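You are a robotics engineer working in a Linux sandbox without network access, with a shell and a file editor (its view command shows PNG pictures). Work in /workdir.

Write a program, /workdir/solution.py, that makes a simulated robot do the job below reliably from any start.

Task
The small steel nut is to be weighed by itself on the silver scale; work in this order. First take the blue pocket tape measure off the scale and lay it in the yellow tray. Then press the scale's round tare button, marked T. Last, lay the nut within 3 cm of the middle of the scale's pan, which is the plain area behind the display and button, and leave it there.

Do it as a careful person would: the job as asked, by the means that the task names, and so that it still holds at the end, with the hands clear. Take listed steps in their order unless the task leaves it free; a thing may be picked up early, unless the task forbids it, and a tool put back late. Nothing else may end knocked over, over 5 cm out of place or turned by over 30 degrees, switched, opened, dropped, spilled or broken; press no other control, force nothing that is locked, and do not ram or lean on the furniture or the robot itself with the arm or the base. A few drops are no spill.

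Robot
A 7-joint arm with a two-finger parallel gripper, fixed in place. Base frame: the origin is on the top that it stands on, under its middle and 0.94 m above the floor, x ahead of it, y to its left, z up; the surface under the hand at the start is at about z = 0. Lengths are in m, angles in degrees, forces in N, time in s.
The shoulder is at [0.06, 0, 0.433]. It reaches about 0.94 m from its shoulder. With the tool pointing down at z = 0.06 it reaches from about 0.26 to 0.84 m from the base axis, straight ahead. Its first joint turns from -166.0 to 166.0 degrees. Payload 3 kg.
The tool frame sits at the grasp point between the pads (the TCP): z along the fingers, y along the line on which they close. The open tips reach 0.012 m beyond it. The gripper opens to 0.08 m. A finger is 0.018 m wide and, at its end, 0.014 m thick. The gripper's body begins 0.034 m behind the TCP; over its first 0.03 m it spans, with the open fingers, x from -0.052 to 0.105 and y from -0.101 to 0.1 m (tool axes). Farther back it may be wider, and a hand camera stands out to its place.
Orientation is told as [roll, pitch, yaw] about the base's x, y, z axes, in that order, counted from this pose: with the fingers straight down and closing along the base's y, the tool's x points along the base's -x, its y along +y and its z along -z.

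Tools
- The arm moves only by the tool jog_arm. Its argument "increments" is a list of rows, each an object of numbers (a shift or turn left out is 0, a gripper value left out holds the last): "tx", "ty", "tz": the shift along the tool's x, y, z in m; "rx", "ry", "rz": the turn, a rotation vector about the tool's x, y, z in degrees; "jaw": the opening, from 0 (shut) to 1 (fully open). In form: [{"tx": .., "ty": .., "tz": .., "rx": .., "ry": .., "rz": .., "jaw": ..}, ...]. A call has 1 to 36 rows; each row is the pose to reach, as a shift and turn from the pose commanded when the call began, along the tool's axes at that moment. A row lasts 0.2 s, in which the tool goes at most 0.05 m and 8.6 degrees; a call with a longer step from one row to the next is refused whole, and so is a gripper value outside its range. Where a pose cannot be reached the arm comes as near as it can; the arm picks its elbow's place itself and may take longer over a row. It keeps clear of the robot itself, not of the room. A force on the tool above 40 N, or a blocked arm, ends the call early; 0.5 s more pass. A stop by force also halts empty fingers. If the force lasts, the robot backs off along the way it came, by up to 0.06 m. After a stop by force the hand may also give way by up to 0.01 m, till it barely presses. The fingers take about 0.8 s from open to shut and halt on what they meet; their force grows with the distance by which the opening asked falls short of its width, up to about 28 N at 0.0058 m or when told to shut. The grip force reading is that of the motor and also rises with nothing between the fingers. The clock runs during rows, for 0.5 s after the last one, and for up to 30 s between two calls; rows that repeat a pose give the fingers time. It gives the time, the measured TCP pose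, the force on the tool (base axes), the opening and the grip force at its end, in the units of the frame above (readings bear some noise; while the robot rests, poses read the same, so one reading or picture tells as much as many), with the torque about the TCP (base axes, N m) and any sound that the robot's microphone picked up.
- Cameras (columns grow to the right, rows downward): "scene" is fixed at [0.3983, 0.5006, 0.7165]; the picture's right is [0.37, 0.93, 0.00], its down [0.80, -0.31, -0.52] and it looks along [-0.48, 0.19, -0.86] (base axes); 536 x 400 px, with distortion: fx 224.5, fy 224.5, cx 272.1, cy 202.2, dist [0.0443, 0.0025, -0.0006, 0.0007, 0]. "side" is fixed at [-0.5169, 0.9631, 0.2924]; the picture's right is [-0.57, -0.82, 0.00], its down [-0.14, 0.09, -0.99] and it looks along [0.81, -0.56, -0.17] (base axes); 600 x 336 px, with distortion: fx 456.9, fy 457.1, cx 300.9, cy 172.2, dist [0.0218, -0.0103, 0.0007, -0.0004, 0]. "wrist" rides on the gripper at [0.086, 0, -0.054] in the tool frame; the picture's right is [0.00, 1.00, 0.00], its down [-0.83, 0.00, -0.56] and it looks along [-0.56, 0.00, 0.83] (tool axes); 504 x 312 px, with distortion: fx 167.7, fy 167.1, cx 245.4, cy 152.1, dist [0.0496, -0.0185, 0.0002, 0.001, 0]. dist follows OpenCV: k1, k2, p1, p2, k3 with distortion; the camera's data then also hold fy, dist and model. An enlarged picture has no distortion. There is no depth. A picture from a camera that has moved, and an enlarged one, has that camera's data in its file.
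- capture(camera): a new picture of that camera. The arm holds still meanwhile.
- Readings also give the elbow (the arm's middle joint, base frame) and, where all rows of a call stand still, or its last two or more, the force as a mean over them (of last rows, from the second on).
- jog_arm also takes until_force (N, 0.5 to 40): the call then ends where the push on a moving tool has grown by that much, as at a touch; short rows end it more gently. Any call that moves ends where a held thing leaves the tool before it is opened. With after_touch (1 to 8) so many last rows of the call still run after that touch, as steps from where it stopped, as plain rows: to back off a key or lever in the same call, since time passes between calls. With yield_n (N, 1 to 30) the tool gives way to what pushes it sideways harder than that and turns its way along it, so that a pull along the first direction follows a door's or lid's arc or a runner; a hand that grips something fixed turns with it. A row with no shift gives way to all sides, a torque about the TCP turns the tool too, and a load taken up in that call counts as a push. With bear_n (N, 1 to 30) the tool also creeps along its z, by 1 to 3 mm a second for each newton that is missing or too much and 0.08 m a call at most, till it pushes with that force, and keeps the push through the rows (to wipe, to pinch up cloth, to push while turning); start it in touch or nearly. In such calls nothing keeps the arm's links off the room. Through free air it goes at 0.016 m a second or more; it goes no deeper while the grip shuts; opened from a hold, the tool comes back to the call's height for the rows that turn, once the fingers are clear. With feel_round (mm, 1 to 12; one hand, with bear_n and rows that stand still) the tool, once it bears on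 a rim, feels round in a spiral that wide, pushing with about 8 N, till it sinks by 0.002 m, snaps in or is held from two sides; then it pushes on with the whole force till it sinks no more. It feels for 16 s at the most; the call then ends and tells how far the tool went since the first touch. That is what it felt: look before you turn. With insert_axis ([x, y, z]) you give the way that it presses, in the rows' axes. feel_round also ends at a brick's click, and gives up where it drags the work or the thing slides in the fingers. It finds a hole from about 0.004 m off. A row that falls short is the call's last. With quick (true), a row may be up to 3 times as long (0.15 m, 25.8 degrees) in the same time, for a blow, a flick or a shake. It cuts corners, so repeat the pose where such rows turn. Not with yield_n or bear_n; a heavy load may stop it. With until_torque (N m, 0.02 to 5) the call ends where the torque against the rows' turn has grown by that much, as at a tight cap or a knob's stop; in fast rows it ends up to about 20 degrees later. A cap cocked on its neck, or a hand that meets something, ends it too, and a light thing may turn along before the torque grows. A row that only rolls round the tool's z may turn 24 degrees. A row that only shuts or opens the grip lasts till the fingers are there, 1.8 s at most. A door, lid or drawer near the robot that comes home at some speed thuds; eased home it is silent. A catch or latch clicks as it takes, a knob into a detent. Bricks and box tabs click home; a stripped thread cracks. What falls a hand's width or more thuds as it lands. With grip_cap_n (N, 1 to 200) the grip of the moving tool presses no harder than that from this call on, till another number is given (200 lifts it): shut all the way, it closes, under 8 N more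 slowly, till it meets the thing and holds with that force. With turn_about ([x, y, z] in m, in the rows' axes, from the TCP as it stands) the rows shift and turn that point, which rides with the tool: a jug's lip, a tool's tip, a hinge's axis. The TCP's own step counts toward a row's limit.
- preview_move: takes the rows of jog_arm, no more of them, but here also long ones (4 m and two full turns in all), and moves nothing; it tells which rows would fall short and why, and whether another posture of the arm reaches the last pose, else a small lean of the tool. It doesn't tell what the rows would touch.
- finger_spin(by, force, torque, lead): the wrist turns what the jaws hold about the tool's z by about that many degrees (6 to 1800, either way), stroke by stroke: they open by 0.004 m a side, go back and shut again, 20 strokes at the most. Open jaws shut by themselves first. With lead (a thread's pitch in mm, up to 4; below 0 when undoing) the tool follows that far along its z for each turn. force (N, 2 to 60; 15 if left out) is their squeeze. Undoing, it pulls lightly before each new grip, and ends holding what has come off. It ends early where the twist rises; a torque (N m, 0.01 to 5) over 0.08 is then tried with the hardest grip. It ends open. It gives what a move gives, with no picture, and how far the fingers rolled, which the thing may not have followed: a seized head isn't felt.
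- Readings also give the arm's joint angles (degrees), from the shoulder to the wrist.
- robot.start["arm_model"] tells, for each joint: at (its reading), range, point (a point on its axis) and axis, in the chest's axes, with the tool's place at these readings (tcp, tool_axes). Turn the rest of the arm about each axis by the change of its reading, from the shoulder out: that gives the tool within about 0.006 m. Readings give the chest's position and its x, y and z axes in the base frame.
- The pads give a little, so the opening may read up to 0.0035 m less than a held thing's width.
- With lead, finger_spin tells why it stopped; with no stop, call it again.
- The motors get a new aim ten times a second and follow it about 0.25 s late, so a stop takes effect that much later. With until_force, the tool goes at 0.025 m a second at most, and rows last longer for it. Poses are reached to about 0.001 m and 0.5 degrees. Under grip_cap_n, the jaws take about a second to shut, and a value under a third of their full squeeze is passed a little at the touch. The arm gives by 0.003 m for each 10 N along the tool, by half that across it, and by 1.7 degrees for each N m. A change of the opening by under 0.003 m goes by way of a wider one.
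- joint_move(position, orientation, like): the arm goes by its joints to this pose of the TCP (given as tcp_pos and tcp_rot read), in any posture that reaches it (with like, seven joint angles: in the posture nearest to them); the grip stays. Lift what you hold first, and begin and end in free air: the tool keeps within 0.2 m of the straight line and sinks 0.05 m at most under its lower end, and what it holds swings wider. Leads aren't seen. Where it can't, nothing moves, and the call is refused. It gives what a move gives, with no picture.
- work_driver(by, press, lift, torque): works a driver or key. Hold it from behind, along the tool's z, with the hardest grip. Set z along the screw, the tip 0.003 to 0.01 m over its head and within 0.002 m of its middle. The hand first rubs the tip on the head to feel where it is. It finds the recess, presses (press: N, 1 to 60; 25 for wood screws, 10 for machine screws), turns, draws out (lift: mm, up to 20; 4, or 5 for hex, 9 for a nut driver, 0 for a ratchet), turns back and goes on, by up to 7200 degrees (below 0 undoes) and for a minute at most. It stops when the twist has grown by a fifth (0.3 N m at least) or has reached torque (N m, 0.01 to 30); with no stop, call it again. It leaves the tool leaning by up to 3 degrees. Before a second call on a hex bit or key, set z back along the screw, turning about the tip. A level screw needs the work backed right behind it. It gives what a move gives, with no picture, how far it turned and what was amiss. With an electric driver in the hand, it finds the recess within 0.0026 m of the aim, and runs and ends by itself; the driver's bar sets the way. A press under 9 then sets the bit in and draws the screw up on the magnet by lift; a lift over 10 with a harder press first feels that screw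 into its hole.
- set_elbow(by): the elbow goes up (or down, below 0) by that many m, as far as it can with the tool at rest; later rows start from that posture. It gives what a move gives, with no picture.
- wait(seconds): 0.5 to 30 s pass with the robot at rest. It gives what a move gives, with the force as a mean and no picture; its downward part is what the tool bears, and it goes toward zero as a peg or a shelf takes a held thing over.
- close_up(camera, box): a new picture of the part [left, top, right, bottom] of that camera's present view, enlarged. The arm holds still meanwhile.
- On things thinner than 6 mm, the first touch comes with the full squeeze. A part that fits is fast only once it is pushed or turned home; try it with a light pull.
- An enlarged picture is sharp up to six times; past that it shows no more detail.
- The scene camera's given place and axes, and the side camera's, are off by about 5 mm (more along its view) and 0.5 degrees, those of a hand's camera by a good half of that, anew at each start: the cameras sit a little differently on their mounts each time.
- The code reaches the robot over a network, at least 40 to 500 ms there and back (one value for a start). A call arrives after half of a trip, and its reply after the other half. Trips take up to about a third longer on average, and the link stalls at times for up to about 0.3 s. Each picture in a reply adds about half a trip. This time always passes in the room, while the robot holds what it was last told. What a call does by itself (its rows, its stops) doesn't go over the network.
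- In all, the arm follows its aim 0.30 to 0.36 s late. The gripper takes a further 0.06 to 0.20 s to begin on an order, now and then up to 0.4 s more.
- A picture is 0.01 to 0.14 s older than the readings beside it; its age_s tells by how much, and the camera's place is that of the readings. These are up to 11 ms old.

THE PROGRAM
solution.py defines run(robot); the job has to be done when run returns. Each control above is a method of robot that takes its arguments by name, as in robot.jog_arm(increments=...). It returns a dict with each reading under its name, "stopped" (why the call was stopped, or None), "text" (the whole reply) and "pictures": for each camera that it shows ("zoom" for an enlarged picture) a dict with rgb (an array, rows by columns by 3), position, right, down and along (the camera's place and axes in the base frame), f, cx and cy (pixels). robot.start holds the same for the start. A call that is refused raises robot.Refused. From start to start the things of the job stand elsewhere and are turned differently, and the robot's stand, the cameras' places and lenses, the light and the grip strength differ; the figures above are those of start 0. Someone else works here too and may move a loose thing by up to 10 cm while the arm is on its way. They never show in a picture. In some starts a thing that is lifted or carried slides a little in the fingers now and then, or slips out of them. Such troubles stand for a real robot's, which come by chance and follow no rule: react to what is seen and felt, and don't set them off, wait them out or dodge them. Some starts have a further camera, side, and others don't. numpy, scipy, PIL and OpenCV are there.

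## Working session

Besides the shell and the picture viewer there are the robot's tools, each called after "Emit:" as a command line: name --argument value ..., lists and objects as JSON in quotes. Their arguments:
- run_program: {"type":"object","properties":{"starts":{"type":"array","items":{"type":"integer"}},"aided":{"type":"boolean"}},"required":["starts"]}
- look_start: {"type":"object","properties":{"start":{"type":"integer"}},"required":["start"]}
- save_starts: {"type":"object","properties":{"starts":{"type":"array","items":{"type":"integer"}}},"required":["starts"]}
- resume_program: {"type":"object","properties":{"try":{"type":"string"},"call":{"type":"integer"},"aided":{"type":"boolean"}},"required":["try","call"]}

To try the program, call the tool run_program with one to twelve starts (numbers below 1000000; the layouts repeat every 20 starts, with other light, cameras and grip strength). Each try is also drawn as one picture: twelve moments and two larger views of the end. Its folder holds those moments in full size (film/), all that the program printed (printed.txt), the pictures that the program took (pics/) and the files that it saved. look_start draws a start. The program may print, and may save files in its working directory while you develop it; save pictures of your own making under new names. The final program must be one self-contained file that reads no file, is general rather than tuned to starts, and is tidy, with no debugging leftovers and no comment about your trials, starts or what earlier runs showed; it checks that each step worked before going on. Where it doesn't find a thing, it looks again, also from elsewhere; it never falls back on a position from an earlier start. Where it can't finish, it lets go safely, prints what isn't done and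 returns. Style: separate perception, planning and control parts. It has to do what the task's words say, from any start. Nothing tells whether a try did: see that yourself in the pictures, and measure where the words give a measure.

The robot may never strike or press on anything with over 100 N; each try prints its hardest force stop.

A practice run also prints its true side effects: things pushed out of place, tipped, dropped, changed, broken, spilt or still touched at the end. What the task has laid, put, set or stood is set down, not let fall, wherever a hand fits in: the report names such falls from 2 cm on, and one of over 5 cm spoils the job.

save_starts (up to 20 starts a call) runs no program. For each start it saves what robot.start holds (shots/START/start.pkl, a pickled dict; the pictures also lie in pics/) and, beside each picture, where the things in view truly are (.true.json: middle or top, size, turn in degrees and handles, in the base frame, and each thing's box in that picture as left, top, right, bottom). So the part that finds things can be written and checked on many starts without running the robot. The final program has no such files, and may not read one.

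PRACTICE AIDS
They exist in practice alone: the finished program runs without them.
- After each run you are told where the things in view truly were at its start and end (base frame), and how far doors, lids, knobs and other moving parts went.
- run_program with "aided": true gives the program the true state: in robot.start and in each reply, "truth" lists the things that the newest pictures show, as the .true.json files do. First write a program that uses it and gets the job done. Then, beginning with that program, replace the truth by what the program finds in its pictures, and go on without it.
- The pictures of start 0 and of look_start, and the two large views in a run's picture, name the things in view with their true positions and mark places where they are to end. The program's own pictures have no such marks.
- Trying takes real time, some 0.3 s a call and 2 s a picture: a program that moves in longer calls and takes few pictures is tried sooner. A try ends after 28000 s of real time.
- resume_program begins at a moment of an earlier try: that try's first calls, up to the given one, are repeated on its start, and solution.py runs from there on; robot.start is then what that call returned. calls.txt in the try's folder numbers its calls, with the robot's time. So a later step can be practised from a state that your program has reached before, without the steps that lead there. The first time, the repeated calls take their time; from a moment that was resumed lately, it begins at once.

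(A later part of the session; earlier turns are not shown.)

Emit:
run_program --starts '[6000,6001,6002,6003,6004,6005,6006,6007,6008,6009]' --aided false

```text
start 6000: the program ran to its end; ended at 133 s after 99 calls; force stops 0; side effects: none; picture: runs/056_start6000/film.png
truly, at the start (base frame, m): pocket tape measure middle [0.335, 0.679, 0.034], turned -135.0 degrees; yellow to test tray top [0.044, 0.46, 0.002], turned -53.0 degrees; parts scale tare button middle [0.225, 0.715, 0.019], slid to -0.0 (shut 0.0, open 0.002); nut middle [0.163, 0.658, 0.004], turned -135.0 degrees; parts scale pan top [0.338, 0.68, 0.018], turned -135.0 degrees; paper towel roll middle [0.375, 0.24, 0.105], turned -135.0 degrees; right monitor screen middle [0.705, 0.128, 0.402], turned to 2.9 degrees (shut -4.0, open 14.0); long cardboard box middle [0.541, 0.173, 0.068], turned -143.0 degrees; laptop lead middle [0.558, 0.357, 0.005]; right monitor middle [0.72, 0.109, 0.172], turned -142.0 degrees; work glove middle [0.343, 0.465, 0.011]; laptop power supply middle [0.255, 0.057, 0.014], turned -135.0 degrees
truly, at the end (base frame, m): pocket tape measure middle [0.04, 0.456, 0.02], turned -135.0 degrees; yellow to test tray top [0.045, 0.46, 0.002], turned -53.0 degrees; parts scale tare button middle [0.225, 0.715, 0.019], slid to -0.0 (shut 0.0, open 0.002); nut middle [0.337, 0.679, 0.022], turned -173.0 degrees; parts scale pan top [0.338, 0.68, 0.018], turned -135.0 degrees; yellow tray middle [0.045, 0.46, 0.018], turned -53.0 degrees; work glove middle [0.343, 0.465, 0.011]; paper towel roll middle [0.375, 0.24, 0.105], turned -135.0 degrees; parts scale middle [0.325, 0.693, 0.009], turned -135.0 degrees
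truly, parts that move: parts scale tare button slides from 0 (shut) to 2 (open) mm: -0 at the start, -0 to 2 on the way, -0 at the end; right monitor screen turns from -4 (shut) to 14 (open) degrees: 2.9 at the start, 2.9 to 2.9 on the way, 2.9 at the end; laptop lid turns from 0 (shut) to 125 (open) degrees: 96 at the start, 96 to 96 on the way, 96 at the end
Done: the tape measure is in the tray, the scale is tared, and the nut lies on its pan.

start 6001: the program ran to its end; ended at 158 s after 112 calls; force stops 0; side effects: none; picture: runs/056_start6001/film.png
truly, at the start (base frame, m): pocket tape measure middle [0.441, 0.643, 0.034], turned -135.0 degrees; yellow to test tray top [0.19, 0.259, 0.002], turned -171.0 degrees; parts scale tare button middle [0.331, 0.68, 0.019], slid to -0.0 (shut 0.0, open 0.002); nut middle [0.269, 0.622, 0.004], turned -135.0 degrees; parts scale pan top [0.444, 0.645, 0.018], turned -135.0 degrees; yellow tray middle [0.19, 0.259, 0.018], turned -171.0 degrees; work glove middle [0.449, 0.43, 0.011]; paper towel roll middle [0.481, 0.204, 0.105], turned -135.0 degrees; parts scale middle [0.431, 0.658, 0.009], turned -135.0 degrees
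truly, at the end (base frame, m): pocket tape measure middle [0.186, 0.254, 0.02], turned -95.0 degrees; yellow to test tray top [0.189, 0.259, 0.002], turned -171.0 degrees; parts scale tare button middle [0.331, 0.68, 0.019], slid to -0.0 (shut 0.0, open 0.002); nut middle [0.44, 0.642, 0.022], turned 180.0 degrees; parts scale pan top [0.444, 0.645, 0.018], turned -135.0 degrees; yellow tray middle [0.189, 0.259, 0.018], turned -171.0 degrees; paper towel roll middle [0.481, 0.204, 0.105], turned -135.0 degrees; laptop power supply middle [0.361, 0.021, 0.014], turned -135.0 degrees; work glove middle [0.449, 0.43, 0.011]
truly, parts that move: parts scale tare button slides from 0 (shut) to 2 (open) mm: -0 at the start, -0 to 2 on the way, -0 at the end; laptop lid turns from 0 (shut) to 125 (open) degrees: 96 at the start, 96 to 96 on the way, 96 at the end
Done: the tape measure is in the tray, the scale is tared, and the nut lies on its pan.

start 6002: the program ran to its end; ended at 143 s after 105 calls; force stops 0; side effects: none; picture: runs/056_start6002/film.png
truly, at the start (base frame, m): pocket tape measure middle [0.441, 0.643, 0.034], turned -135.0 degrees; yellow to test tray top [0.156, 0.557, 0.002], turned 130.0 degrees; parts scale tare button middle [0.331, 0.68, 0.019], slid to -0.0 (shut 0.0, open 0.002); nut middle [0.269, 0.622, 0.004], turned -135.0 degrees; parts scale pan top [0.444, 0.645, 0.018], turned -135.0 degrees; paper towel roll middle [0.481, 0.204, 0.105], turned -135.0 degrees; work glove middle [0.449, 0.43, 0.011]; long cardboard box middle [0.647, 0.138, 0.068], turned -143.0 degrees; laptop power supply middle [0.361, 0.021, 0.014], turned -135.0 degrees; laptop lead middle [0.664, 0.322, 0.005]
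truly, at the end (base frame, m): pocket tape measure middle [0.152, 0.552, 0.02], turned -135.0 degrees; yellow to test tray top [0.156, 0.557, 0.002], turned 130.0 degrees; parts scale tare button middle [0.331, 0.68, 0.019], slid to -0.0 (shut 0.0, open 0.002); nut middle [0.445, 0.64, 0.022], turned -121.0 degrees; parts scale pan top [0.444, 0.645, 0.018], turned -135.0 degrees; yellow tray middle [0.156, 0.557, 0.018], turned 130.0 degrees; parts scale middle [0.431, 0.658, 0.009], turned -135.0 degrees; work glove middle [0.449, 0.43, 0.011]; pull-out desk tray middle [0.432, 0.572, -0.099], slid to 0.0 (shut 0.0, open 0.25)
truly, parts that move: parts scale tare button slides from 0 (shut) to 2 (open) mm: -0 at the start, -0 to 2 on the way, -0 at the end; right monitor screen turns from -4 (shut) to 14 (open) degrees: 2.9 at the start, 2.9 to 2.9 on the way, 2.9 at the end; pull-out desk tray slides from 0 (shut) to 250 (open) mm: 0 at the start, 0 to 0 on the way, 0 at the end; laptop lid turns from 0 (shut) to 125 (open) degrees: 96 at the start, 96 to 96 on the way, 96 at the end
Done: the tape measure is in the tray, the scale is tared, and the nut lies on its pan.

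start 6003: the program ran to its end; ended at 133 s after 99 calls; force stops 0; side effects: none; picture: runs/056_start6003/film.png
truly, at the start (base frame, m): pocket tape measure middle [0.405, 0.608, 0.034], turned -135.0 degrees; yellow to test tray top [0.159, 0.292, 0.002], turned 79.0 degrees; parts scale tare button middle [0.296, 0.644, 0.019], slid to -0.0 (shut 0.0, open 0.002); nut middle [0.233, 0.587, 0.004], turned -135.0 degrees; parts scale pan top [0.408, 0.61, 0.018], turned -135.0 degrees; paper towel roll middle [0.445, 0.169, 0.105], turned -135.0 degrees; long cardboard box middle [0.612, 0.103, 0.068], turned -143.0 degrees; laptop lead middle [0.628, 0.286, 0.005]; right monitor screen middle [0.776, 0.057, 0.402], turned to 2.9 degrees (shut -4.0, open 14.0); work glove middle [0.414, 0.395, 0.011]; right monitor middle [0.79, 0.038, 0.172], turned -142.0 degrees; laptop power supply middle [0.325, -0.014, 0.014], turned -135.0 degrees
truly, at the end (base frame, m): pocket tape measure middle [0.154, 0.29, 0.02], turned -147.0 degrees; yellow to test tray top [0.159, 0.292, 0.002], turned 79.0 degrees; parts scale tare button middle [0.296, 0.644, 0.019], slid to -0.0 (shut 0.0, open 0.002); nut middle [0.406, 0.608, 0.022], turned -119.0 degrees; parts scale pan top [0.408, 0.61, 0.018], turned -135.0 degrees; yellow tray middle [0.159, 0.292, 0.018], turned 79.0 degrees; paper towel roll middle [0.445, 0.169, 0.105], turned -135.0 degrees; work glove middle [0.414, 0.395, 0.011]; laptop power supply middle [0.325, -0.014, 0.014], turned -135.0 degrees
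truly, parts that move: parts scale tare button slides from 0 (shut) to 2 (open) mm: -0 at the start, -0 to 2 on the way, -0 at the end; right monitor screen turns from -4 (shut) to 14 (open) degrees: 2.9 at the start, 2.9 to 2.9 on the way, 2.9 at the end; laptop lid turns from 0 (shut) to 125 (open) degrees: 96 at the start, 96 to 96 on the way, 96 at the end
Done: the tape measure is in the tray, the scale is tared, and the nut lies on its pan.

start 6004: the program ran to its end; ended at 140 s after 101 calls; force stops 0; side effects: none; picture: runs/056_start6004/film.png
truly, at the start (base frame, m): pocket tape measure middle [0.405, 0.608, 0.034], turned -135.0 degrees; yellow to test tray top [0.035, 0.397, 0.002], turned 98.0 degrees; parts scale tare button middle [0.296, 0.644, 0.019], slid to -0.0 (shut 0.0, open 0.002); nut middle [0.233, 0.587, 0.004], turned -135.0 degrees; parts scale pan top [0.408, 0.61, 0.018], turned -135.0 degrees; paper towel roll middle [0.445, 0.169, 0.105], turned -135.0 degrees; long cardboard box middle [0.612, 0.103, 0.068], turned -143.0 degrees; laptop lead middle [0.628, 0.286, 0.005]; work glove middle [0.414, 0.395, 0.011]; right monitor screen middle [0.776, 0.057, 0.402], turned to 2.9 degrees (shut -4.0, open 14.0); laptop power supply middle [0.325, -0.014, 0.014], turned -135.0 degrees; right monitor middle [0.79, 0.038, 0.172], turned -142.0 degrees
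truly, at the end (base frame, m): pocket tape measure middle [0.029, 0.395, 0.02], turned -135.0 degrees; yellow to test tray top [0.035, 0.397, 0.002], turned 98.0 degrees; parts scale tare button middle [0.296, 0.644, 0.019], slid to -0.0 (shut 0.0, open 0.002); nut middle [0.408, 0.611, 0.022], turned -120.0 degrees; parts scale pan top [0.408, 0.61, 0.018], turned -135.0 degrees; yellow tray middle [0.035, 0.397, 0.018], turned 98.0 degrees; work glove middle [0.414, 0.395, 0.011]
truly, parts that move: parts scale tare button slides from 0 (shut) to 2 (open) mm: -0 at the start, -0 to 2 on the way, -0 at the end; right monitor screen turns from -4 (shut) to 14 (open) degrees: 2.9 at the start, 2.9 to 2.9 on the way, 2.9 at the end; laptop lid turns from 0 (shut) to 125 (open) degrees: 96 at the start, 96 to 96 on the way, 96 at the end
Done: the tape measure is in the tray, the scale is tared, and the nut lies on its pan.

start 6005: the program ran to its end; ended at 183 s after 108 calls; force stops 0; side effects: none; picture: runs/056_start6005/film.png
truly, at the start (base frame, m): pocket tape measure middle [0.406, 0.608, 0.034], turned -135.0 degrees; yellow to test tray top [0.107, 0.419, 0.002], turned -23.0 degrees; parts scale tare button middle [0.296, 0.644, 0.019], slid to -0.0 (shut 0.0, open 0.002); nut middle [0.233, 0.587, 0.004], turned -135.0 degrees; parts scale pan top [0.409, 0.61, 0.018], turned -135.0 degrees; yellow tray middle [0.107, 0.419, 0.018], turned -23.0 degrees; work glove middle [0.414, 0.395, 0.011]; parts scale middle [0.396, 0.622, 0.009], turned -135.0 degrees
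truly, at the end (base frame, m): pocket tape measure middle [0.104, 0.415, 0.02], turned -135.0 degrees; yellow to test tray top [0.107, 0.419, 0.002], turned -23.0 degrees; parts scale tare button middle [0.296, 0.644, 0.019], slid to -0.0 (shut 0.0, open 0.002); nut middle [0.411, 0.61, 0.022], turned -119.0 degrees; parts scale pan top [0.409, 0.61, 0.018], turned -135.0 degrees; yellow tray middle [0.107, 0.419, 0.018], turned -23.0 degrees; work glove middle [0.414, 0.395, 0.011]; parts scale middle [0.396, 0.622, 0.009], turned -135.0 degrees; paper towel roll middle [0.445, 0.169, 0.105], turned -135.0 degrees; pull-out desk tray middle [0.397, 0.537, -0.099], slid to 0.0 (shut 0.0, open 0.25)
truly, parts that move: parts scale tare button slides from 0 (shut) to 2 (open) mm: -0 at the start, -0 to 2 on the way, -0 at the end; pull-out desk tray slides from 0 (shut) to 250 (open) mm: 0 at the start, 0 to 0 on the way, 0 at the end; laptop lid turns from 0 (shut) to 125 (open) degrees: 96 at the start, 96 to 96 on the way, 96 at the end
Done: the tape measure is in the tray, the scale is tared, and the nut lies on its pan.

start 6006: the program ran to its end; ended at 148 s after 111 calls; force stops 0; side effects: none; picture: runs/056_start6006/film.png
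truly, at the start (base frame, m): pocket tape measure middle [0.405, 0.679, 0.034], turned -135.0 degrees; yellow to test tray top [0.036, 0.459, 0.002], turned -21.0 degrees; parts scale tare button middle [0.296, 0.715, 0.019], slid to -0.0 (shut 0.0, open 0.002); nut middle [0.233, 0.658, 0.004], turned -135.0 degrees; parts scale pan top [0.408, 0.68, 0.018], turned -135.0 degrees; yellow tray middle [0.036, 0.459, 0.018], turned -21.0 degrees; work glove middle [0.414, 0.465, 0.011]
truly, at the end (base frame, m): pocket tape measure middle [0.032, 0.456, 0.02], turned -135.0 degrees; yellow to test tray top [0.036, 0.459, 0.002], turned -21.0 degrees; parts scale tare button middle [0.296, 0.715, 0.019], slid to -0.0 (shut 0.0, open 0.002); nut middle [0.409, 0.681, 0.022], turned -178.0 degrees; parts scale pan top [0.408, 0.68, 0.018], turned -135.0 degrees; yellow tray middle [0.036, 0.459, 0.018], turned -21.0 degrees; work glove middle [0.414, 0.465, 0.011]
truly, parts that move: parts scale tare button slides from 0 (shut) to 2 (open) mm: -0 at the start, -0 to 2 on the way, -0 at the end; pull-out desk tray slides from 0 (shut) to 250 (open) mm: 0 at the start, 0 to 0 on the way, 0 at the end; laptop lid turns from 0 (shut) to 125 (open) degrees: 96 at the start, 96 to 96 on the way, 96 at the end
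Done: the tape measure is in the tray, the scale is tared, and the nut lies on its pan.

start 6007: the program ran to its end; ended at 174 s after 100 calls; force stops 0; side effects: none; picture: runs/056_start6007/film.png
truly, at the start (base frame, m): pocket tape measure middle [0.335, 0.608, 0.034], turned -135.0 degrees; yellow to test tray top [-0.006, 0.352, 0.002], turned -34.0 degrees; parts scale tare button middle [0.225, 0.644, 0.019], slid to -0.0 (shut 0.0, open 0.002); nut middle [0.163, 0.587, 0.004], turned -135.0 degrees; parts scale pan top [0.338, 0.61, 0.018], turned -135.0 degrees; work glove middle [0.343, 0.395, 0.011]; paper towel roll middle [0.375, 0.169, 0.105], turned -135.0 degrees; yellow tray middle [-0.006, 0.352, 0.018], turned -34.0 degrees; parts scale middle [0.325, 0.622, 0.009], turned -135.0 degrees; laptop lead middle [0.558, 0.286, 0.005]; laptop power supply middle [0.255, -0.014, 0.014], turned -135.0 degrees
truly, at the end (base frame, m): pocket tape measure middle [-0.009, 0.348, 0.02], turned -135.0 degrees; yellow to test tray top [-0.006, 0.352, 0.002], turned -34.0 degrees; parts scale tare button middle [0.225, 0.644, 0.019], slid to -0.0 (shut 0.0, open 0.002); nut middle [0.338, 0.609, 0.022], turned -174.0 degrees; parts scale pan top [0.338, 0.61, 0.018], turned -135.0 degrees; yellow tray middle [-0.006, 0.352, 0.018], turned -34.0 degrees; work glove middle [0.343, 0.395, 0.011]; paper towel roll middle [0.375, 0.169, 0.105], turned -135.0 degrees
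truly, parts that move: parts scale tare button slides from 0 (shut) to 2 (open) mm: -0 at the start, -0 to 2 on the way, -0 at the end; laptop lid turns from 0 (shut) to 125 (open) degrees: 96 at the start, 96 to 96 on the way, 96 at the end
Done: the tape measure is in the tray, the scale is tared, and the nut lies on its pan.

start 6008: the program ran to its end; ended at 137 s after 100 calls; force stops 0; side effects: none; picture: runs/056_start6008/film.png
truly, at the start (base frame, m): pocket tape measure middle [0.37, 0.714, 0.034], turned -135.0 degrees; yellow to test tray top [0.163, 0.348, 0.002], turned -114.0 degrees; parts scale tare button middle [0.261, 0.75, 0.019], slid to -0.0 (shut 0.0, open 0.002); nut middle [0.198, 0.693, 0.004], turned -135.0 degrees; parts scale pan top [0.373, 0.716, 0.018], turned -135.0 degrees; yellow tray middle [0.163, 0.348, 0.018], turned -114.0 degrees
truly, at the end (base frame, m): pocket tape measure middle [0.159, 0.344, 0.02], turned -135.0 degrees; yellow to test tray top [0.163, 0.348, 0.002], turned -114.0 degrees; parts scale tare button middle [0.261, 0.75, 0.019], slid to -0.0 (shut 0.0, open 0.002); nut middle [0.374, 0.715, 0.022], turned -173.0 degrees; parts scale pan top [0.373, 0.716, 0.018], turned -135.0 degrees; yellow tray middle [0.163, 0.348, 0.018], turned -114.0 degrees; paper towel roll middle [0.41, 0.275, 0.105], turned -135.0 degrees; work glove middle [0.378, 0.501, 0.011]; laptop power supply middle [0.29, 0.092, 0.014], turned -135.0 degrees
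truly, parts that move: parts scale tare button slides from 0 (shut) to 2 (open) mm: -0 at the start, -0 to 2 on the way, -0 at the end; pull-out desk tray slides from 0 (shut) to 250 (open) mm: 0 at the start, 0 to 0 on the way, 0 at the end; laptop lid turns from 0 (shut) to 125 (open) degrees: 96 at the start, 96 to 96 on the way, 96 at the end
Done: the tape measure is in the tray, the scale is tared, and the nut lies on its pan.

start 6009: the program ran to its end; ended at 144 s after 106 calls; force stops 0; side effects: none; picture: runs/056_start6009/film.png
truly, at the start (base frame, m): pocket tape measure middle [0.405, 0.679, 0.034], turned -135.0 degrees; yellow to test tray top [0.115, 0.482, 0.002], turned 160.0 degrees; parts scale tare button middle [0.296, 0.715, 0.019], slid to -0.0 (shut 0.0, open 0.002); nut middle [0.233, 0.658, 0.004], turned -135.0 degrees; parts scale pan top [0.408, 0.68, 0.018], turned -135.0 degrees; yellow tray middle [0.115, 0.482, 0.018], turned 160.0 degrees
truly, at the end (base frame, m): pocket tape measure middle [0.111, 0.478, 0.02], turned -134.0 degrees; yellow to test tray top [0.115, 0.482, 0.002], turned 160.0 degrees; parts scale tare button middle [0.296, 0.715, 0.019], slid to -0.0 (shut 0.0, open 0.002); nut middle [0.411, 0.68, 0.022], turned -118.0 degrees; parts scale pan top [0.408, 0.68, 0.018], turned -135.0 degrees; yellow tray middle [0.115, 0.482, 0.018], turned 160.0 degrees; work glove middle [0.414, 0.465, 0.011]; parts scale middle [0.396, 0.693, 0.009], turned -135.0 degrees; paper towel roll middle [0.445, 0.24, 0.105], turned -135.0 degrees; pull-out desk tray middle [0.396, 0.608, -0.099], slid to 0.0 (shut 0.0, open 0.25)
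truly, parts that move: parts scale tare button slides from 0 (shut) to 2 (open) mm: -0 at the start, -0 to 2 on the way, -0 at the end; pull-out desk tray slides from 0 (shut) to 250 (open) mm: 0 at the start, 0 to 0 on the way, 0 at the end; laptop lid turns from 0 (shut) to 125 (open) degrees: 96 at the start, 96 to 96 on the way, 96 at the end
Done: the tape measure is in the tray, the scale is tared, and the nut lies on its pan.
```

Emit:
run_program --starts '[6010,6011,6012,6013,6014,6015,6016,6017,6018,6019]' --aided false

```text
start 6010: the program ran to its end; ended at 186 s after 130 calls; force stops 0; side effects: none; picture: runs/057_start6010/film.png
truly, at the start (base frame, m): pocket tape measure middle [0.405, 0.608, 0.034], turned -135.0 degrees; yellow to test tray top [0.019, 0.366, 0.002], turned -153.0 degrees; parts scale tare button middle [0.296, 0.644, 0.019], slid to -0.0 (shut 0.0, open 0.002); nut middle [0.233, 0.587, 0.004], turned -135.0 degrees; parts scale pan top [0.408, 0.61, 0.018], turned -135.0 degrees; paper towel roll middle [0.445, 0.169, 0.105], turned -135.0 degrees; long cardboard box middle [0.612, 0.103, 0.068], turned -143.0 degrees; laptop lead middle [0.628, 0.286, 0.005]; work glove middle [0.414, 0.395, 0.011]; right monitor screen middle [0.776, 0.057, 0.402], turned to 2.9 degrees (shut -4.0, open 14.0); laptop power supply middle [0.325, -0.014, 0.014], turned -135.0 degrees; right monitor middle [0.79, 0.038, 0.172], turned -142.0 degrees
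truly, at the end (base frame, m): pocket tape measure middle [0.016, 0.363, 0.02], turned -135.0 degrees; yellow to test tray top [0.019, 0.366, 0.002], turned -153.0 degrees; parts scale tare button middle [0.296, 0.644, 0.019], slid to -0.0 (shut 0.0, open 0.002); nut middle [0.41, 0.61, 0.022], turned 180.0 degrees; parts scale pan top [0.408, 0.61, 0.018], turned -135.0 degrees; yellow tray middle [0.019, 0.366, 0.018], turned -153.0 degrees; work glove middle [0.414, 0.395, 0.011]
truly, parts that move: parts scale tare button slides from 0 (shut) to 2 (open) mm: -0 at the start, -0 to 2 on the way, -0 at the end; right monitor screen turns from -4 (shut) to 14 (open) degrees: 2.9 at the start, 2.9 to 2.9 on the way, 2.9 at the end; laptop lid turns from 0 (shut) to 125 (open) degrees: 96 at the start, 96 to 96 on the way, 96 at the end
Trying again to lay the nut on the middle of the pan: the nut slipped out of the fingers.
Done: the tape measure is in the tray, the scale is tared, and the nut lies on its pan.

start 6011: the program ran to its end; ended at 175 s after 111 calls; force stops 0; side effects: none; picture: runs/057_start6011/film.png
truly, at the start (base frame, m): pocket tape measure middle [0.717, 0.193, 0.034], turned 180.0 degrees; yellow to test tray top [0.214, 0.297, 0.002], turned -26.0 degrees; parts scale tare button middle [0.665, 0.296, 0.019], slid to -0.0 (shut 0.0, open 0.002); nut middle [0.58, 0.3, 0.004], turned 180.0 degrees; parts scale pan top [0.72, 0.192, 0.018], turned 180.0 degrees; work glove middle [0.572, 0.036, 0.011]; paper towel roll middle [0.434, -0.146, 0.105], turned 180.0 degrees; laptop lead middle [0.646, -0.192, 0.005]; parts scale middle [0.72, 0.21, 0.009], turned 180.0 degrees; pull-out desk tray middle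 [0.66, 0.149, -0.099], slid to 0.0 (shut 0.0, open 0.25); long cardboard box middle [0.505, -0.31, 0.068], turned 172.0 degrees; laptop lid middle [0.963, 0.059, 0.159], turned to 96.0 degrees (shut 0.0, open 125.0)
truly, at the end (base frame, m): pocket tape measure middle [0.207, 0.296, 0.02], turned 180.0 degrees; yellow to test tray top [0.214, 0.297, 0.002], turned -26.0 degrees; parts scale tare button middle [0.665, 0.296, 0.019], slid to -0.0 (shut 0.0, open 0.002); nut middle [0.722, 0.19, 0.022], turned -164.0 degrees; parts scale pan top [0.72, 0.192, 0.018], turned 180.0 degrees; yellow tray middle [0.214, 0.297, 0.018], turned -26.0 degrees
truly, parts that move: parts scale tare button slides from 0 (shut) to 2 (open) mm: -0 at the start, -0 to 2 on the way, -0 at the end; pull-out desk tray slides from 0 (shut) to 250 (open) mm: 0 at the start, 0 to 0 on the way, 0 at the end; laptop lid turns from 0 (shut) to 125 (open) degrees: 96 at the start, 96 to 96 on the way, 96 at the end
Done: the tape measure is in the tray, the scale is tared, and the nut lies on its pan.

start 6012: the program ran to its end; ended at 206 s after 123 calls; force stops 0; side effects: none; picture: runs/057_start6012/film.png
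truly, at the start (base frame, m): pocket tape measure middle [0.406, 0.608, 0.034], turned -135.0 degrees; yellow to test tray top [0.073, 0.349, 0.002], turned 161.0 degrees; parts scale tare button middle [0.296, 0.644, 0.019], slid to -0.0 (shut 0.0, open 0.002); nut middle [0.233, 0.587, 0.004], turned -135.0 degrees; parts scale pan top [0.409, 0.61, 0.018], turned -135.0 degrees; yellow tray middle [0.073, 0.349, 0.018], turned 161.0 degrees; work glove middle [0.414, 0.395, 0.011]
truly, at the end (base frame, m): pocket tape measure middle [0.065, 0.347, 0.02], turned -134.0 degrees; yellow to test tray top [0.073, 0.349, 0.002], turned 160.0 degrees; parts scale tare button middle [0.296, 0.644, 0.019], slid to -0.0 (shut 0.0, open 0.002); nut middle [0.409, 0.609, 0.022], turned -120.0 degrees; parts scale pan top [0.409, 0.61, 0.018], turned -135.0 degrees; yellow tray middle [0.073, 0.349, 0.018], turned 160.0 degrees; work glove middle [0.414, 0.395, 0.011]; paper towel roll middle [0.445, 0.169, 0.105], turned -135.0 degrees
truly, parts that move: parts scale tare button slides from 0 (shut) to 2 (open) mm: -0 at the start, -0 to 2 on the way, -0 at the end; laptop lid turns from 0 (shut) to 125 (open) degrees: 96 at the start, 96 to 96 on the way, 96 at the end
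Trying again to lay the tape measure in the tray: the tape measure slipped out of the fingers.
Done: the tape measure is in the tray, the scale is tared, and the nut lies on its pan.

start 6013: the program ran to its end; ended at 173 s after 107 calls; force stops 0; side effects: none; picture: runs/057_start6013/film.png
truly, at the start (base frame, m): pocket tape measure middle [0.37, 0.643, 0.034], turned -135.0 degrees; yellow to test tray top [0.014, 0.354, 0.002], turned 0.0 degrees; parts scale tare button middle [0.261, 0.68, 0.019], slid to -0.0 (shut 0.0, open 0.002); nut middle [0.198, 0.622, 0.004], turned -135.0 degrees; parts scale pan top [0.373, 0.645, 0.018], turned -135.0 degrees; paper towel roll middle [0.41, 0.204, 0.105], turned -135.0 degrees; work glove middle [0.378, 0.43, 0.011]; long cardboard box middle [0.576, 0.138, 0.068], turned -143.0 degrees; laptop lead middle [0.593, 0.322, 0.005]; laptop power supply middle [0.29, 0.021, 0.014], turned -135.0 degrees; right monitor screen middle [0.74, 0.093, 0.402], turned to 2.9 degrees (shut -4.0, open 14.0); parts scale middle [0.36, 0.658, 0.009], turned -135.0 degrees
truly, at the end (base frame, m): pocket tape measure middle [0.01, 0.349, 0.02], turned -135.0 degrees; yellow to test tray top [0.014, 0.354, 0.002], turned 0.0 degrees; parts scale tare button middle [0.261, 0.68, 0.019], slid to -0.0 (shut 0.0, open 0.002); nut middle [0.377, 0.647, 0.022], turned -176.0 degrees; parts scale pan top [0.373, 0.645, 0.018], turned -135.0 degrees; yellow tray middle [0.014, 0.354, 0.018], turned 0.0 degrees; work glove middle [0.378, 0.43, 0.011]; paper towel roll middle [0.41, 0.204, 0.105], turned -135.0 degrees
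truly, parts that move: parts scale tare button slides from 0 (shut) to 2 (open) mm: -0 at the start, -0 to 2 on the way, -0 at the end; right monitor screen turns from -4 (shut) to 14 (open) degrees: 2.9 at the start, 2.9 to 2.9 on the way, 2.9 at the end; pull-out desk tray slides from 0 (shut) to 250 (open) mm: 0 at the start, 0 to 0 on the way, 0 at the end; laptop lid turns from 0 (shut) to 125 (open) degrees: 96 at the start, 96 to 96 on the way, 96 at the end
Done: the tape measure is in the tray, the scale is tared, and the nut lies on its pan.

start 6014: the program ran to its end; ended at 139 s after 99 calls; force stops 0; side effects: none; picture: runs/057_start6014/film.png
truly, at the start (base frame, m): pocket tape measure middle [0.667, 0.193, 0.034], turned 180.0 degrees; yellow to test tray top [0.179, 0.277, 0.002], turned -73.0 degrees; parts scale tare button middle [0.615, 0.296, 0.019], slid to -0.0 (shut 0.0, open 0.002); nut middle [0.53, 0.3, 0.004], turned 180.0 degrees; parts scale pan top [0.67, 0.192, 0.018], turned 180.0 degrees; work glove middle [0.522, 0.036, 0.011]; paper towel roll middle [0.384, -0.146, 0.105], turned 180.0 degrees; laptop lead middle [0.596, -0.192, 0.005]; parts scale middle [0.67, 0.21, 0.009], turned 180.0 degrees; long cardboard box middle [0.455, -0.31, 0.068], turned 172.0 degrees; laptop lid middle [0.913, 0.059, 0.159], turned to 96.0 degrees (shut 0.0, open 125.0)
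truly, at the end (base frame, m): pocket tape measure middle [0.173, 0.275, 0.02], turned -180.0 degrees; yellow to test tray top [0.179, 0.277, 0.002], turned -73.0 degrees; parts scale tare button middle [0.615, 0.296, 0.019], slid to -0.0 (shut 0.0, open 0.002); nut middle [0.673, 0.19, 0.022], turned 137.0 degrees; parts scale pan top [0.67, 0.192, 0.018], turned 180.0 degrees; yellow tray middle [0.179, 0.277, 0.018], turned -73.0 degrees
truly, parts that move: parts scale tare button slides from 0 (shut) to 2 (open) mm: -0 at the start, -0 to 2 on the way, -0 at the end; laptop lid turns from 0 (shut) to 125 (open) degrees: 96 at the start, 96 to 96 on the way, 96 at the end
Done: the tape measure is in the tray, the scale is tared, and the nut lies on its pan.

start 6015: the program ran to its end; ended at 166 s after 111 calls; force stops 0; side effects: none; picture: runs/057_start6015/film.png
truly, at the start (base frame, m): pocket tape measure middle [0.37, 0.573, 0.034], turned -135.0 degrees; yellow to test tray top [0.081, 0.465, 0.002], turned -63.0 degrees; parts scale tare button middle [0.261, 0.609, 0.019], slid to -0.0 (shut 0.0, open 0.002); nut middle [0.198, 0.552, 0.004], turned -135.0 degrees; parts scale pan top [0.373, 0.574, 0.018], turned -135.0 degrees; yellow tray middle [0.081, 0.465, 0.018], turned -63.0 degrees; work glove middle [0.378, 0.359, 0.011]; paper towel roll middle [0.41, 0.133, 0.105], turned -135.0 degrees; parts scale middle [0.36, 0.587, 0.009], turned -135.0 degrees
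truly, at the end (base frame, m): pocket tape measure middle [0.076, 0.46, 0.02], turned -135.0 degrees; yellow to test tray top [0.081, 0.465, 0.002], turned -63.0 degrees; parts scale tare button middle [0.261, 0.609, 0.019], slid to -0.0 (shut 0.0, open 0.002); nut middle [0.375, 0.574, 0.022], turned -119.0 degrees; parts scale pan top [0.373, 0.574, 0.018], turned -135.0 degrees; yellow tray middle [0.081, 0.465, 0.018], turned -63.0 degrees; parts scale middle [0.36, 0.587, 0.009], turned -135.0 degrees; work glove middle [0.378, 0.359, 0.011]
truly, parts that move: parts scale tare button slides from 0 (shut) to 2 (open) mm: -0 at the start, -0 to 2 on the way, -0 at the end; laptop lid turns from 0 (shut) to 125 (open) degrees: 96 at the start, 96 to 96 on the way, 96 at the end
Done: the tape measure is in the tray, the scale is tared, and the nut lies on its pan.

start 6016: the program ran to its end; ended at 151 s after 100 calls; force stops 0; side effects: none; picture: runs/057_start6016/film.png
truly, at the start (base frame, m): pocket tape measure middle [0.37, 0.643, 0.034], turned -135.0 degrees; yellow to test tray top [0.012, 0.38, 0.002], turned 36.0 degrees; parts scale tare button middle [0.261, 0.68, 0.019], slid to -0.0 (shut 0.0, open 0.002); nut middle [0.198, 0.622, 0.004], turned -135.0 degrees; parts scale pan top [0.373, 0.645, 0.018], turned -135.0 degrees; yellow tray middle [0.012, 0.38, 0.018], turned 36.0 degrees; work glove middle [0.378, 0.43, 0.011]; parts scale middle [0.36, 0.658, 0.009], turned -135.0 degrees
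truly, at the end (base frame, m): pocket tape measure middle [0.006, 0.377, 0.02], turned -135.0 degrees; yellow to test tray top [0.012, 0.38, 0.002], turned 36.0 degrees; parts scale tare button middle [0.261, 0.68, 0.019], slid to -0.0 (shut 0.0, open 0.002); nut middle [0.375, 0.647, 0.022], turned -176.0 degrees; parts scale pan top [0.373, 0.645, 0.018], turned -135.0 degrees; yellow tray middle [0.012, 0.38, 0.018], turned 36.0 degrees; work glove middle [0.378, 0.43, 0.011]; paper towel roll middle [0.41, 0.204, 0.105], turned -135.0 degrees
truly, parts that move: parts scale tare button slides from 0 (shut) to 2 (open) mm: -0 at the start, -0 to 2 on the way, -0 at the end; laptop lid turns from 0 (shut) to 125 (open) degrees: 96 at the start, 96 to 96 on the way, 96 at the end
Done: the tape measure is in the tray, the scale is tared, and the nut lies on its pan.

start 6017: the program ran to its end; ended at 133 s after 101 calls; force stops 0; side effects: none; picture: runs/057_start6017/film.png
truly, at the start (base frame, m): pocket tape measure middle [0.37, 0.643, 0.034], turned -135.0 degrees; yellow to test tray top [0.13, 0.338, 0.002], turned 55.0 degrees; parts scale tare button middle [0.261, 0.68, 0.019], slid to -0.0 (shut 0.0, open 0.002); nut middle [0.198, 0.622, 0.004], turned -135.0 degrees; parts scale pan top [0.373, 0.645, 0.018], turned -135.0 degrees; yellow tray middle [0.13, 0.338, 0.018], turned 55.0 degrees; work glove middle [0.378, 0.43, 0.011]; parts scale middle [0.36, 0.658, 0.009], turned -135.0 degrees; paper towel roll middle [0.41, 0.204, 0.105], turned -135.0 degrees; pull-out desk tray middle [0.361, 0.572, -0.099], slid to 0.0 (shut 0.0, open 0.25)
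truly, at the end (base frame, m): pocket tape measure middle [0.128, 0.333, 0.02], turned -135.0 degrees; yellow to test tray top [0.13, 0.338, 0.002], turned 55.0 degrees; parts scale tare button middle [0.261, 0.68, 0.019], slid to -0.0 (shut 0.0, open 0.002); nut middle [0.375, 0.643, 0.022], turned -177.0 degrees; parts scale pan top [0.373, 0.645, 0.018], turned -135.0 degrees; yellow tray middle [0.13, 0.338, 0.018], turned 55.0 degrees; paper towel roll middle [0.41, 0.204, 0.105], turned -135.0 degrees; work glove middle [0.378, 0.43, 0.011]; laptop power supply middle [0.29, 0.021, 0.014], turned -135.0 degrees; parts scale middle [0.36, 0.658, 0.009], turned -135.0 degrees; pull-out desk tray middle [0.361, 0.572, -0.099], slid to 0.0 (shut 0.0, open 0.25)
truly, parts that move: parts scale tare button slides from 0 (shut) to 2 (open) mm: -0 at the start, -0 to 2 on the way, -0 at the end; pull-out desk tray slides from 0 (shut) to 250 (open) mm: 0 at the start, 0 to 0 on the way, 0 at the end; laptop lid turns from 0 (shut) to 125 (open) degrees: 96 at the start, 96 to 96 on the way, 96 at the end
Done: the tape measure is in the tray, the scale is tared, and the nut lies on its pan.

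start 6018: the program ran to its end; ended at 190 s after 121 calls; force stops 0; side effects: none; picture: runs/057_start6018/film.png
truly, at the start (base frame, m): pocket tape measure middle [0.37, 0.714, 0.034], turned -135.0 degrees; yellow to test tray top [0.076, 0.572, 0.002], turned 99.0 degrees; parts scale tare button middle [0.261, 0.75, 0.019], slid to -0.0 (shut 0.0, open 0.002); nut middle [0.198, 0.693, 0.004], turned -135.0 degrees; parts scale pan top [0.373, 0.716, 0.018], turned -135.0 degrees; paper towel roll middle [0.41, 0.275, 0.105], turned -135.0 degrees; long cardboard box middle [0.576, 0.209, 0.068], turned -143.0 degrees; right monitor screen middle [0.74, 0.163, 0.402], turned to 2.9 degrees (shut -4.0, open 14.0); work glove middle [0.378, 0.501, 0.011]; laptop lead middle [0.593, 0.392, 0.005]; laptop power supply middle [0.29, 0.092, 0.014], turned -135.0 degrees; right monitor middle [0.755, 0.144, 0.172], turned -142.0 degrees
truly, at the end (base frame, m): pocket tape measure middle [0.067, 0.569, 0.02], turned -137.0 degrees; yellow to test tray top [0.076, 0.572, 0.002], turned 99.0 degrees; parts scale tare button middle [0.261, 0.75, 0.019], slid to -0.0 (shut 0.0, open 0.002); nut middle [0.368, 0.713, 0.022], turned -173.0 degrees; parts scale pan top [0.373, 0.716, 0.018], turned -135.0 degrees; yellow tray middle [0.076, 0.572, 0.018], turned 99.0 degrees; work glove middle [0.378, 0.501, 0.011]; parts scale middle [0.36, 0.728, 0.009], turned -135.0 degrees
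truly, parts that move: parts scale tare button slides from 0 (shut) to 2 (open) mm: -0 at the start, -0 to 2 on the way, -0 at the end; right monitor screen turns from -4 (shut) to 14 (open) degrees: 2.9 at the start, 2.9 to 2.9 on the way, 2.9 at the end; laptop lid turns from 0 (shut) to 125 (open) degrees: 96 at the start, 96 to 96 on the way, 96 at the end
Done: the tape measure is in the tray, the scale is tared, and the nut lies on its pan.

start 6019: the program ran to its end; ended at 184 s after 100 calls; force stops 0; side effects: none; picture: runs/057_start6019/film.png
truly, at the start (base frame, m): pocket tape measure middle [0.717, 0.193, 0.034], turned 180.0 degrees; yellow to test tray top [0.318, 0.289, 0.002], turned 11.0 degrees; parts scale tare button middle [0.665, 0.296, 0.019], slid to -0.0 (shut 0.0, open 0.002); nut middle [0.58, 0.3, 0.004], turned 180.0 degrees; parts scale pan top [0.72, 0.192, 0.018], turned 180.0 degrees; paper towel roll middle [0.434, -0.146, 0.105], turned 180.0 degrees; long cardboard box middle [0.505, -0.31, 0.068], turned 172.0 degrees; laptop lead middle [0.646, -0.192, 0.005]; work glove middle [0.572, 0.036, 0.011]; right monitor screen middle [0.589, -0.458, 0.402], turned to 2.9 degrees (shut -4.0, open 14.0); laptop power supply middle [0.22, -0.19, 0.014], turned 180.0 degrees; right monitor middle [0.586, -0.482, 0.172], turned 173.0 degrees
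truly, at the end (base frame, m): pocket tape measure middle [0.311, 0.292, 0.02], turned -180.0 degrees; yellow to test tray top [0.318, 0.289, 0.002], turned 11.0 degrees; parts scale tare button middle [0.665, 0.296, 0.019], slid to -0.0 (shut 0.0, open 0.002); nut middle [0.72, 0.192, 0.022], turned -164.0 degrees; parts scale pan top [0.72, 0.192, 0.018], turned 180.0 degrees; yellow tray middle [0.318, 0.289, 0.018], turned 11.0 degrees; work glove middle [0.572, 0.036, 0.011]
truly, parts that move: parts scale tare button slides from 0 (shut) to 2 (open) mm: -0 at the start, -0 to 2 on the way, -0 at the end; right monitor screen turns from -4 (shut) to 14 (open) degrees: 2.9 at the start, 2.9 to 2.9 on the way, 2.9 at the end; laptop lid turns from 0 (shut) to 125 (open) degrees: 96 at the start, 96 to 96 on the way, 96 at the end
Done: the tape measure is in the tray, the scale is tared, and the nut lies on its pan.
```

View /workdir/runs/056_start6005/film.png

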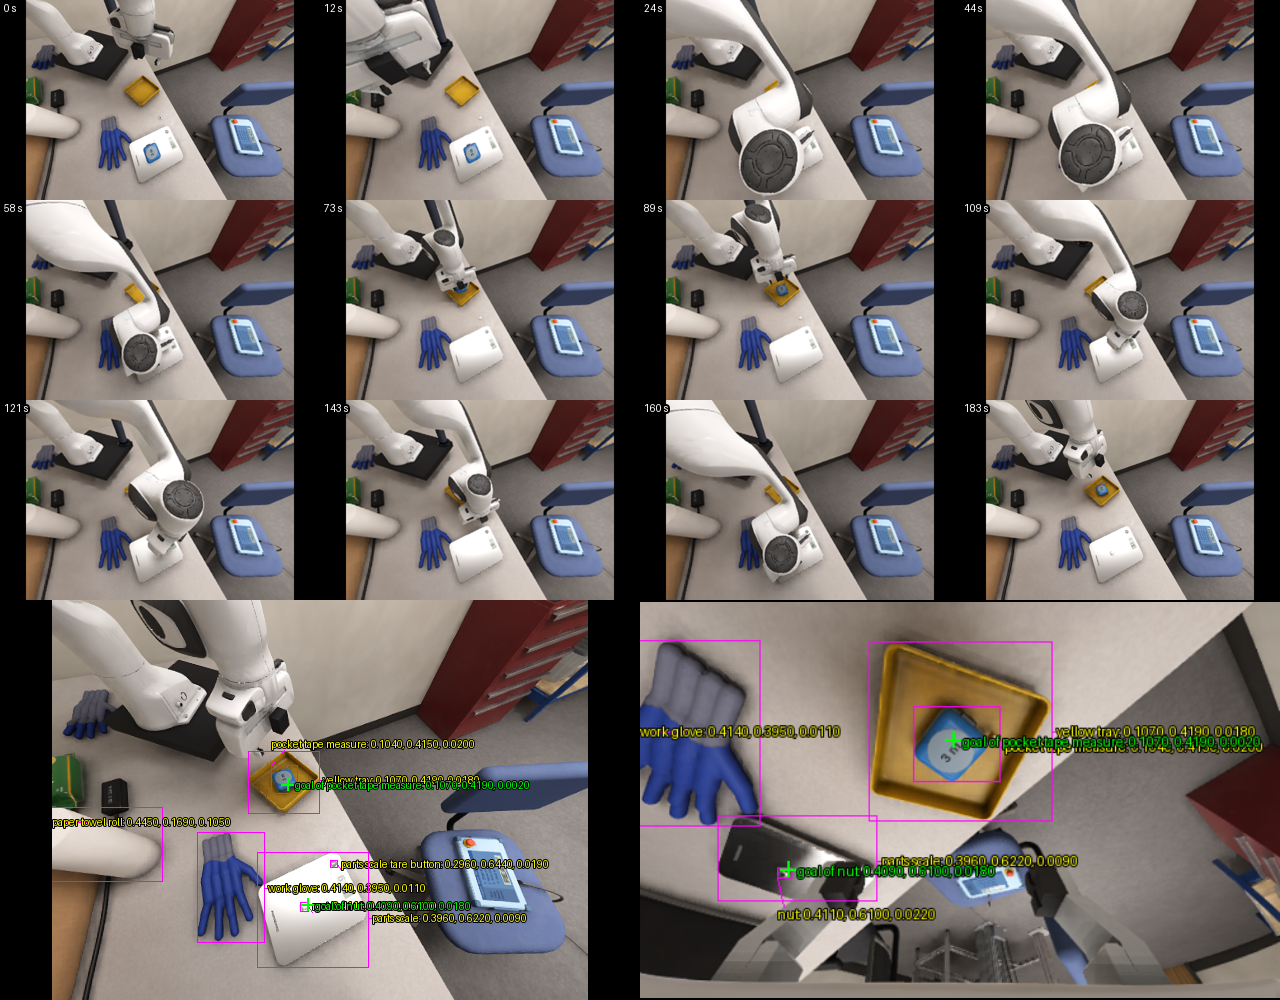

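View /workdir/runs/057_start6010/film.png

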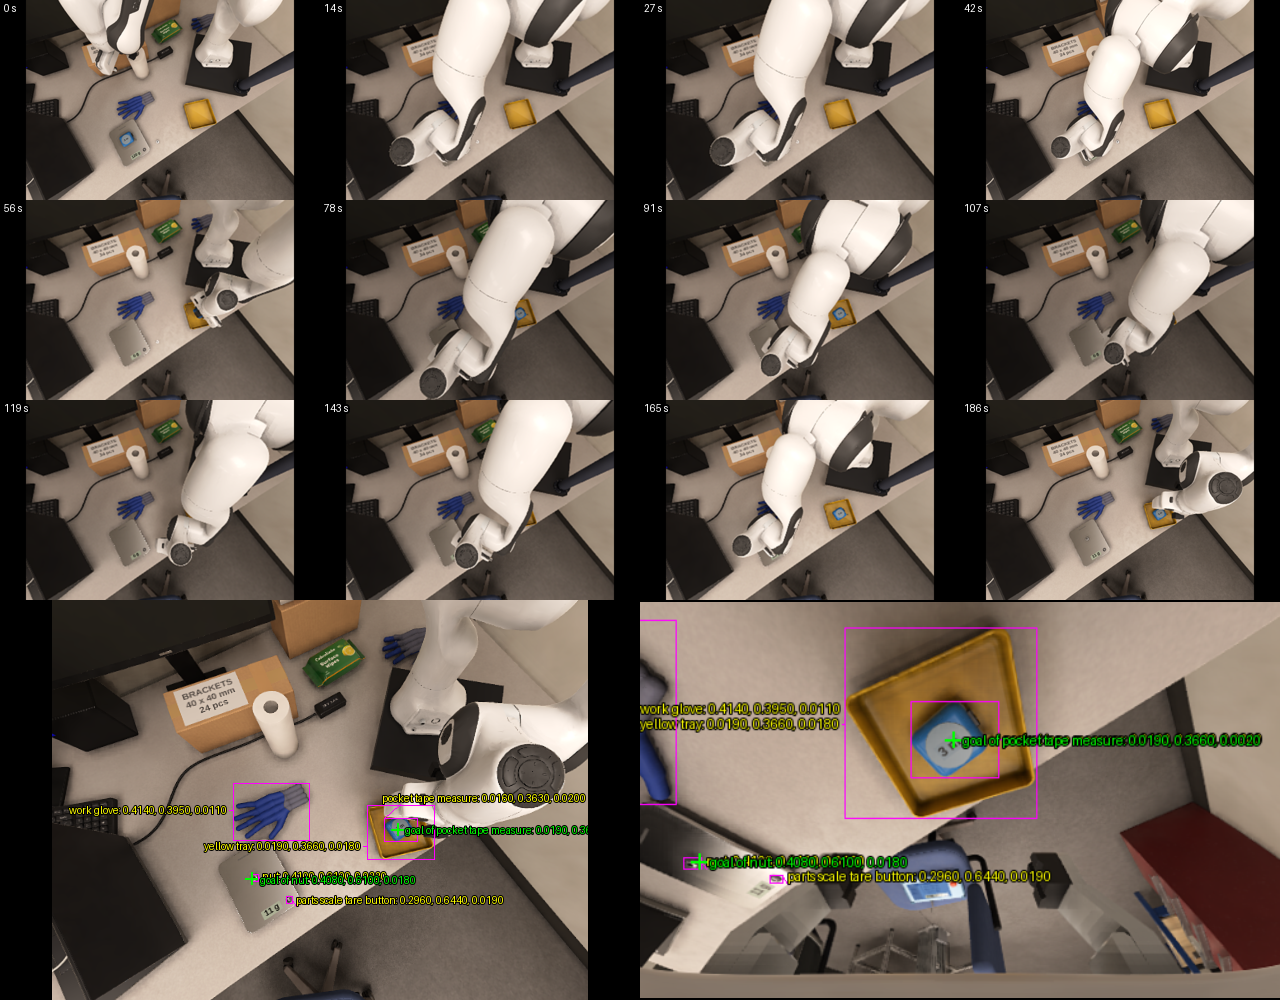

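View /workdir/runs/057_start6012/film.png

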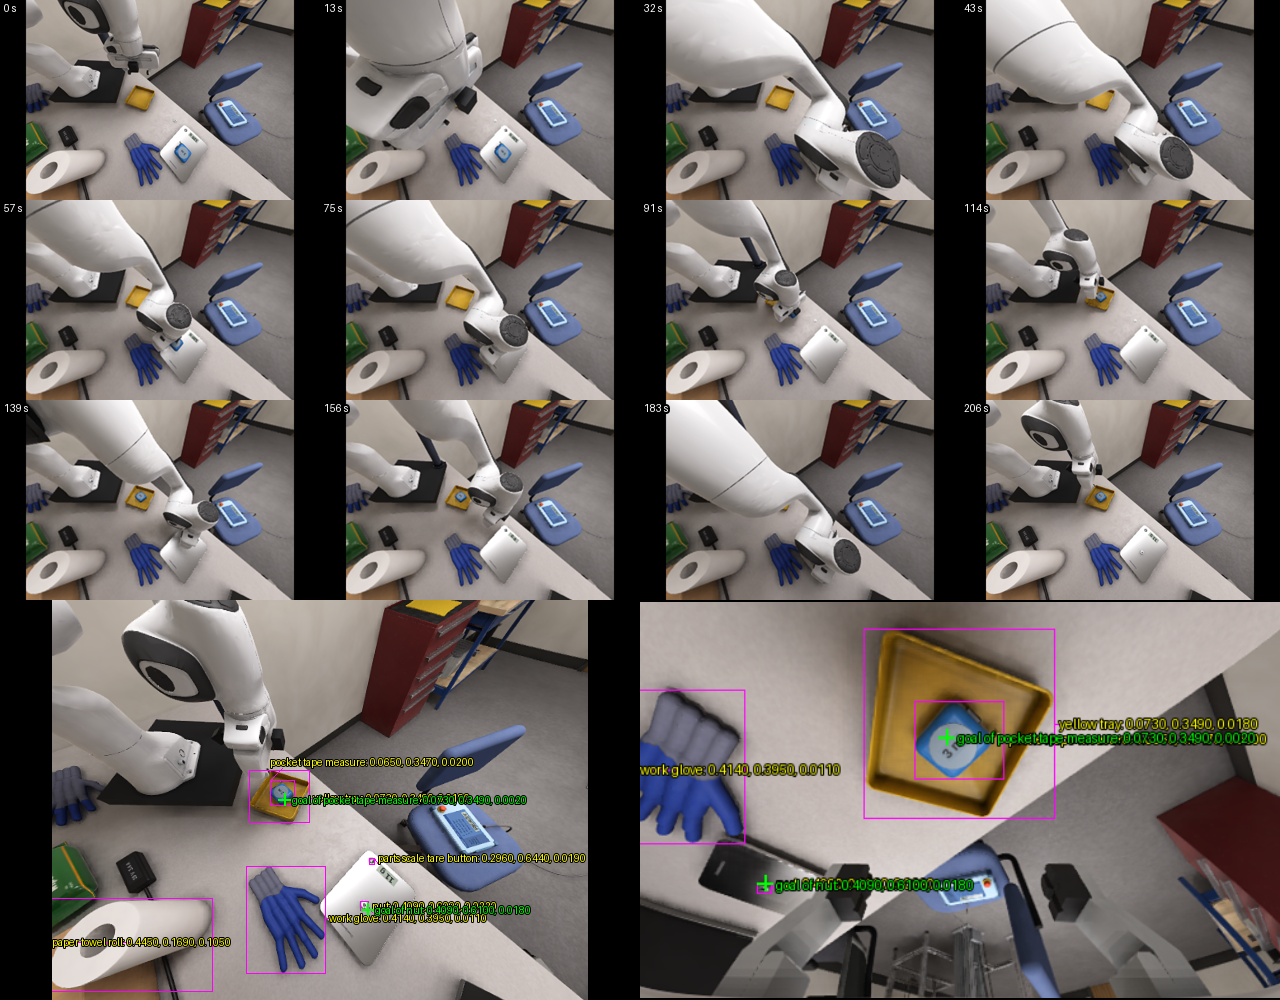

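```bash
cd /workdir; cmp solution.py runs/057_start6019/solution.py && cmp solution.py runs/056_start6000/solution.py && cmp solution.py dev/final_v6.py && echo identical; cat runs/05[67]_start60*/printed.txt | sort | uniq -c
```

```text
identical
     20 Done: the tape measure is in the tray, the scale is tared, and the nut lies on its pan.
      1 Trying again to lay the nut on the middle of the pan: the nut slipped out of the fingers.
      1 Trying again to lay the tape measure in the tray: the tape measure slipped out of the fingers.
```

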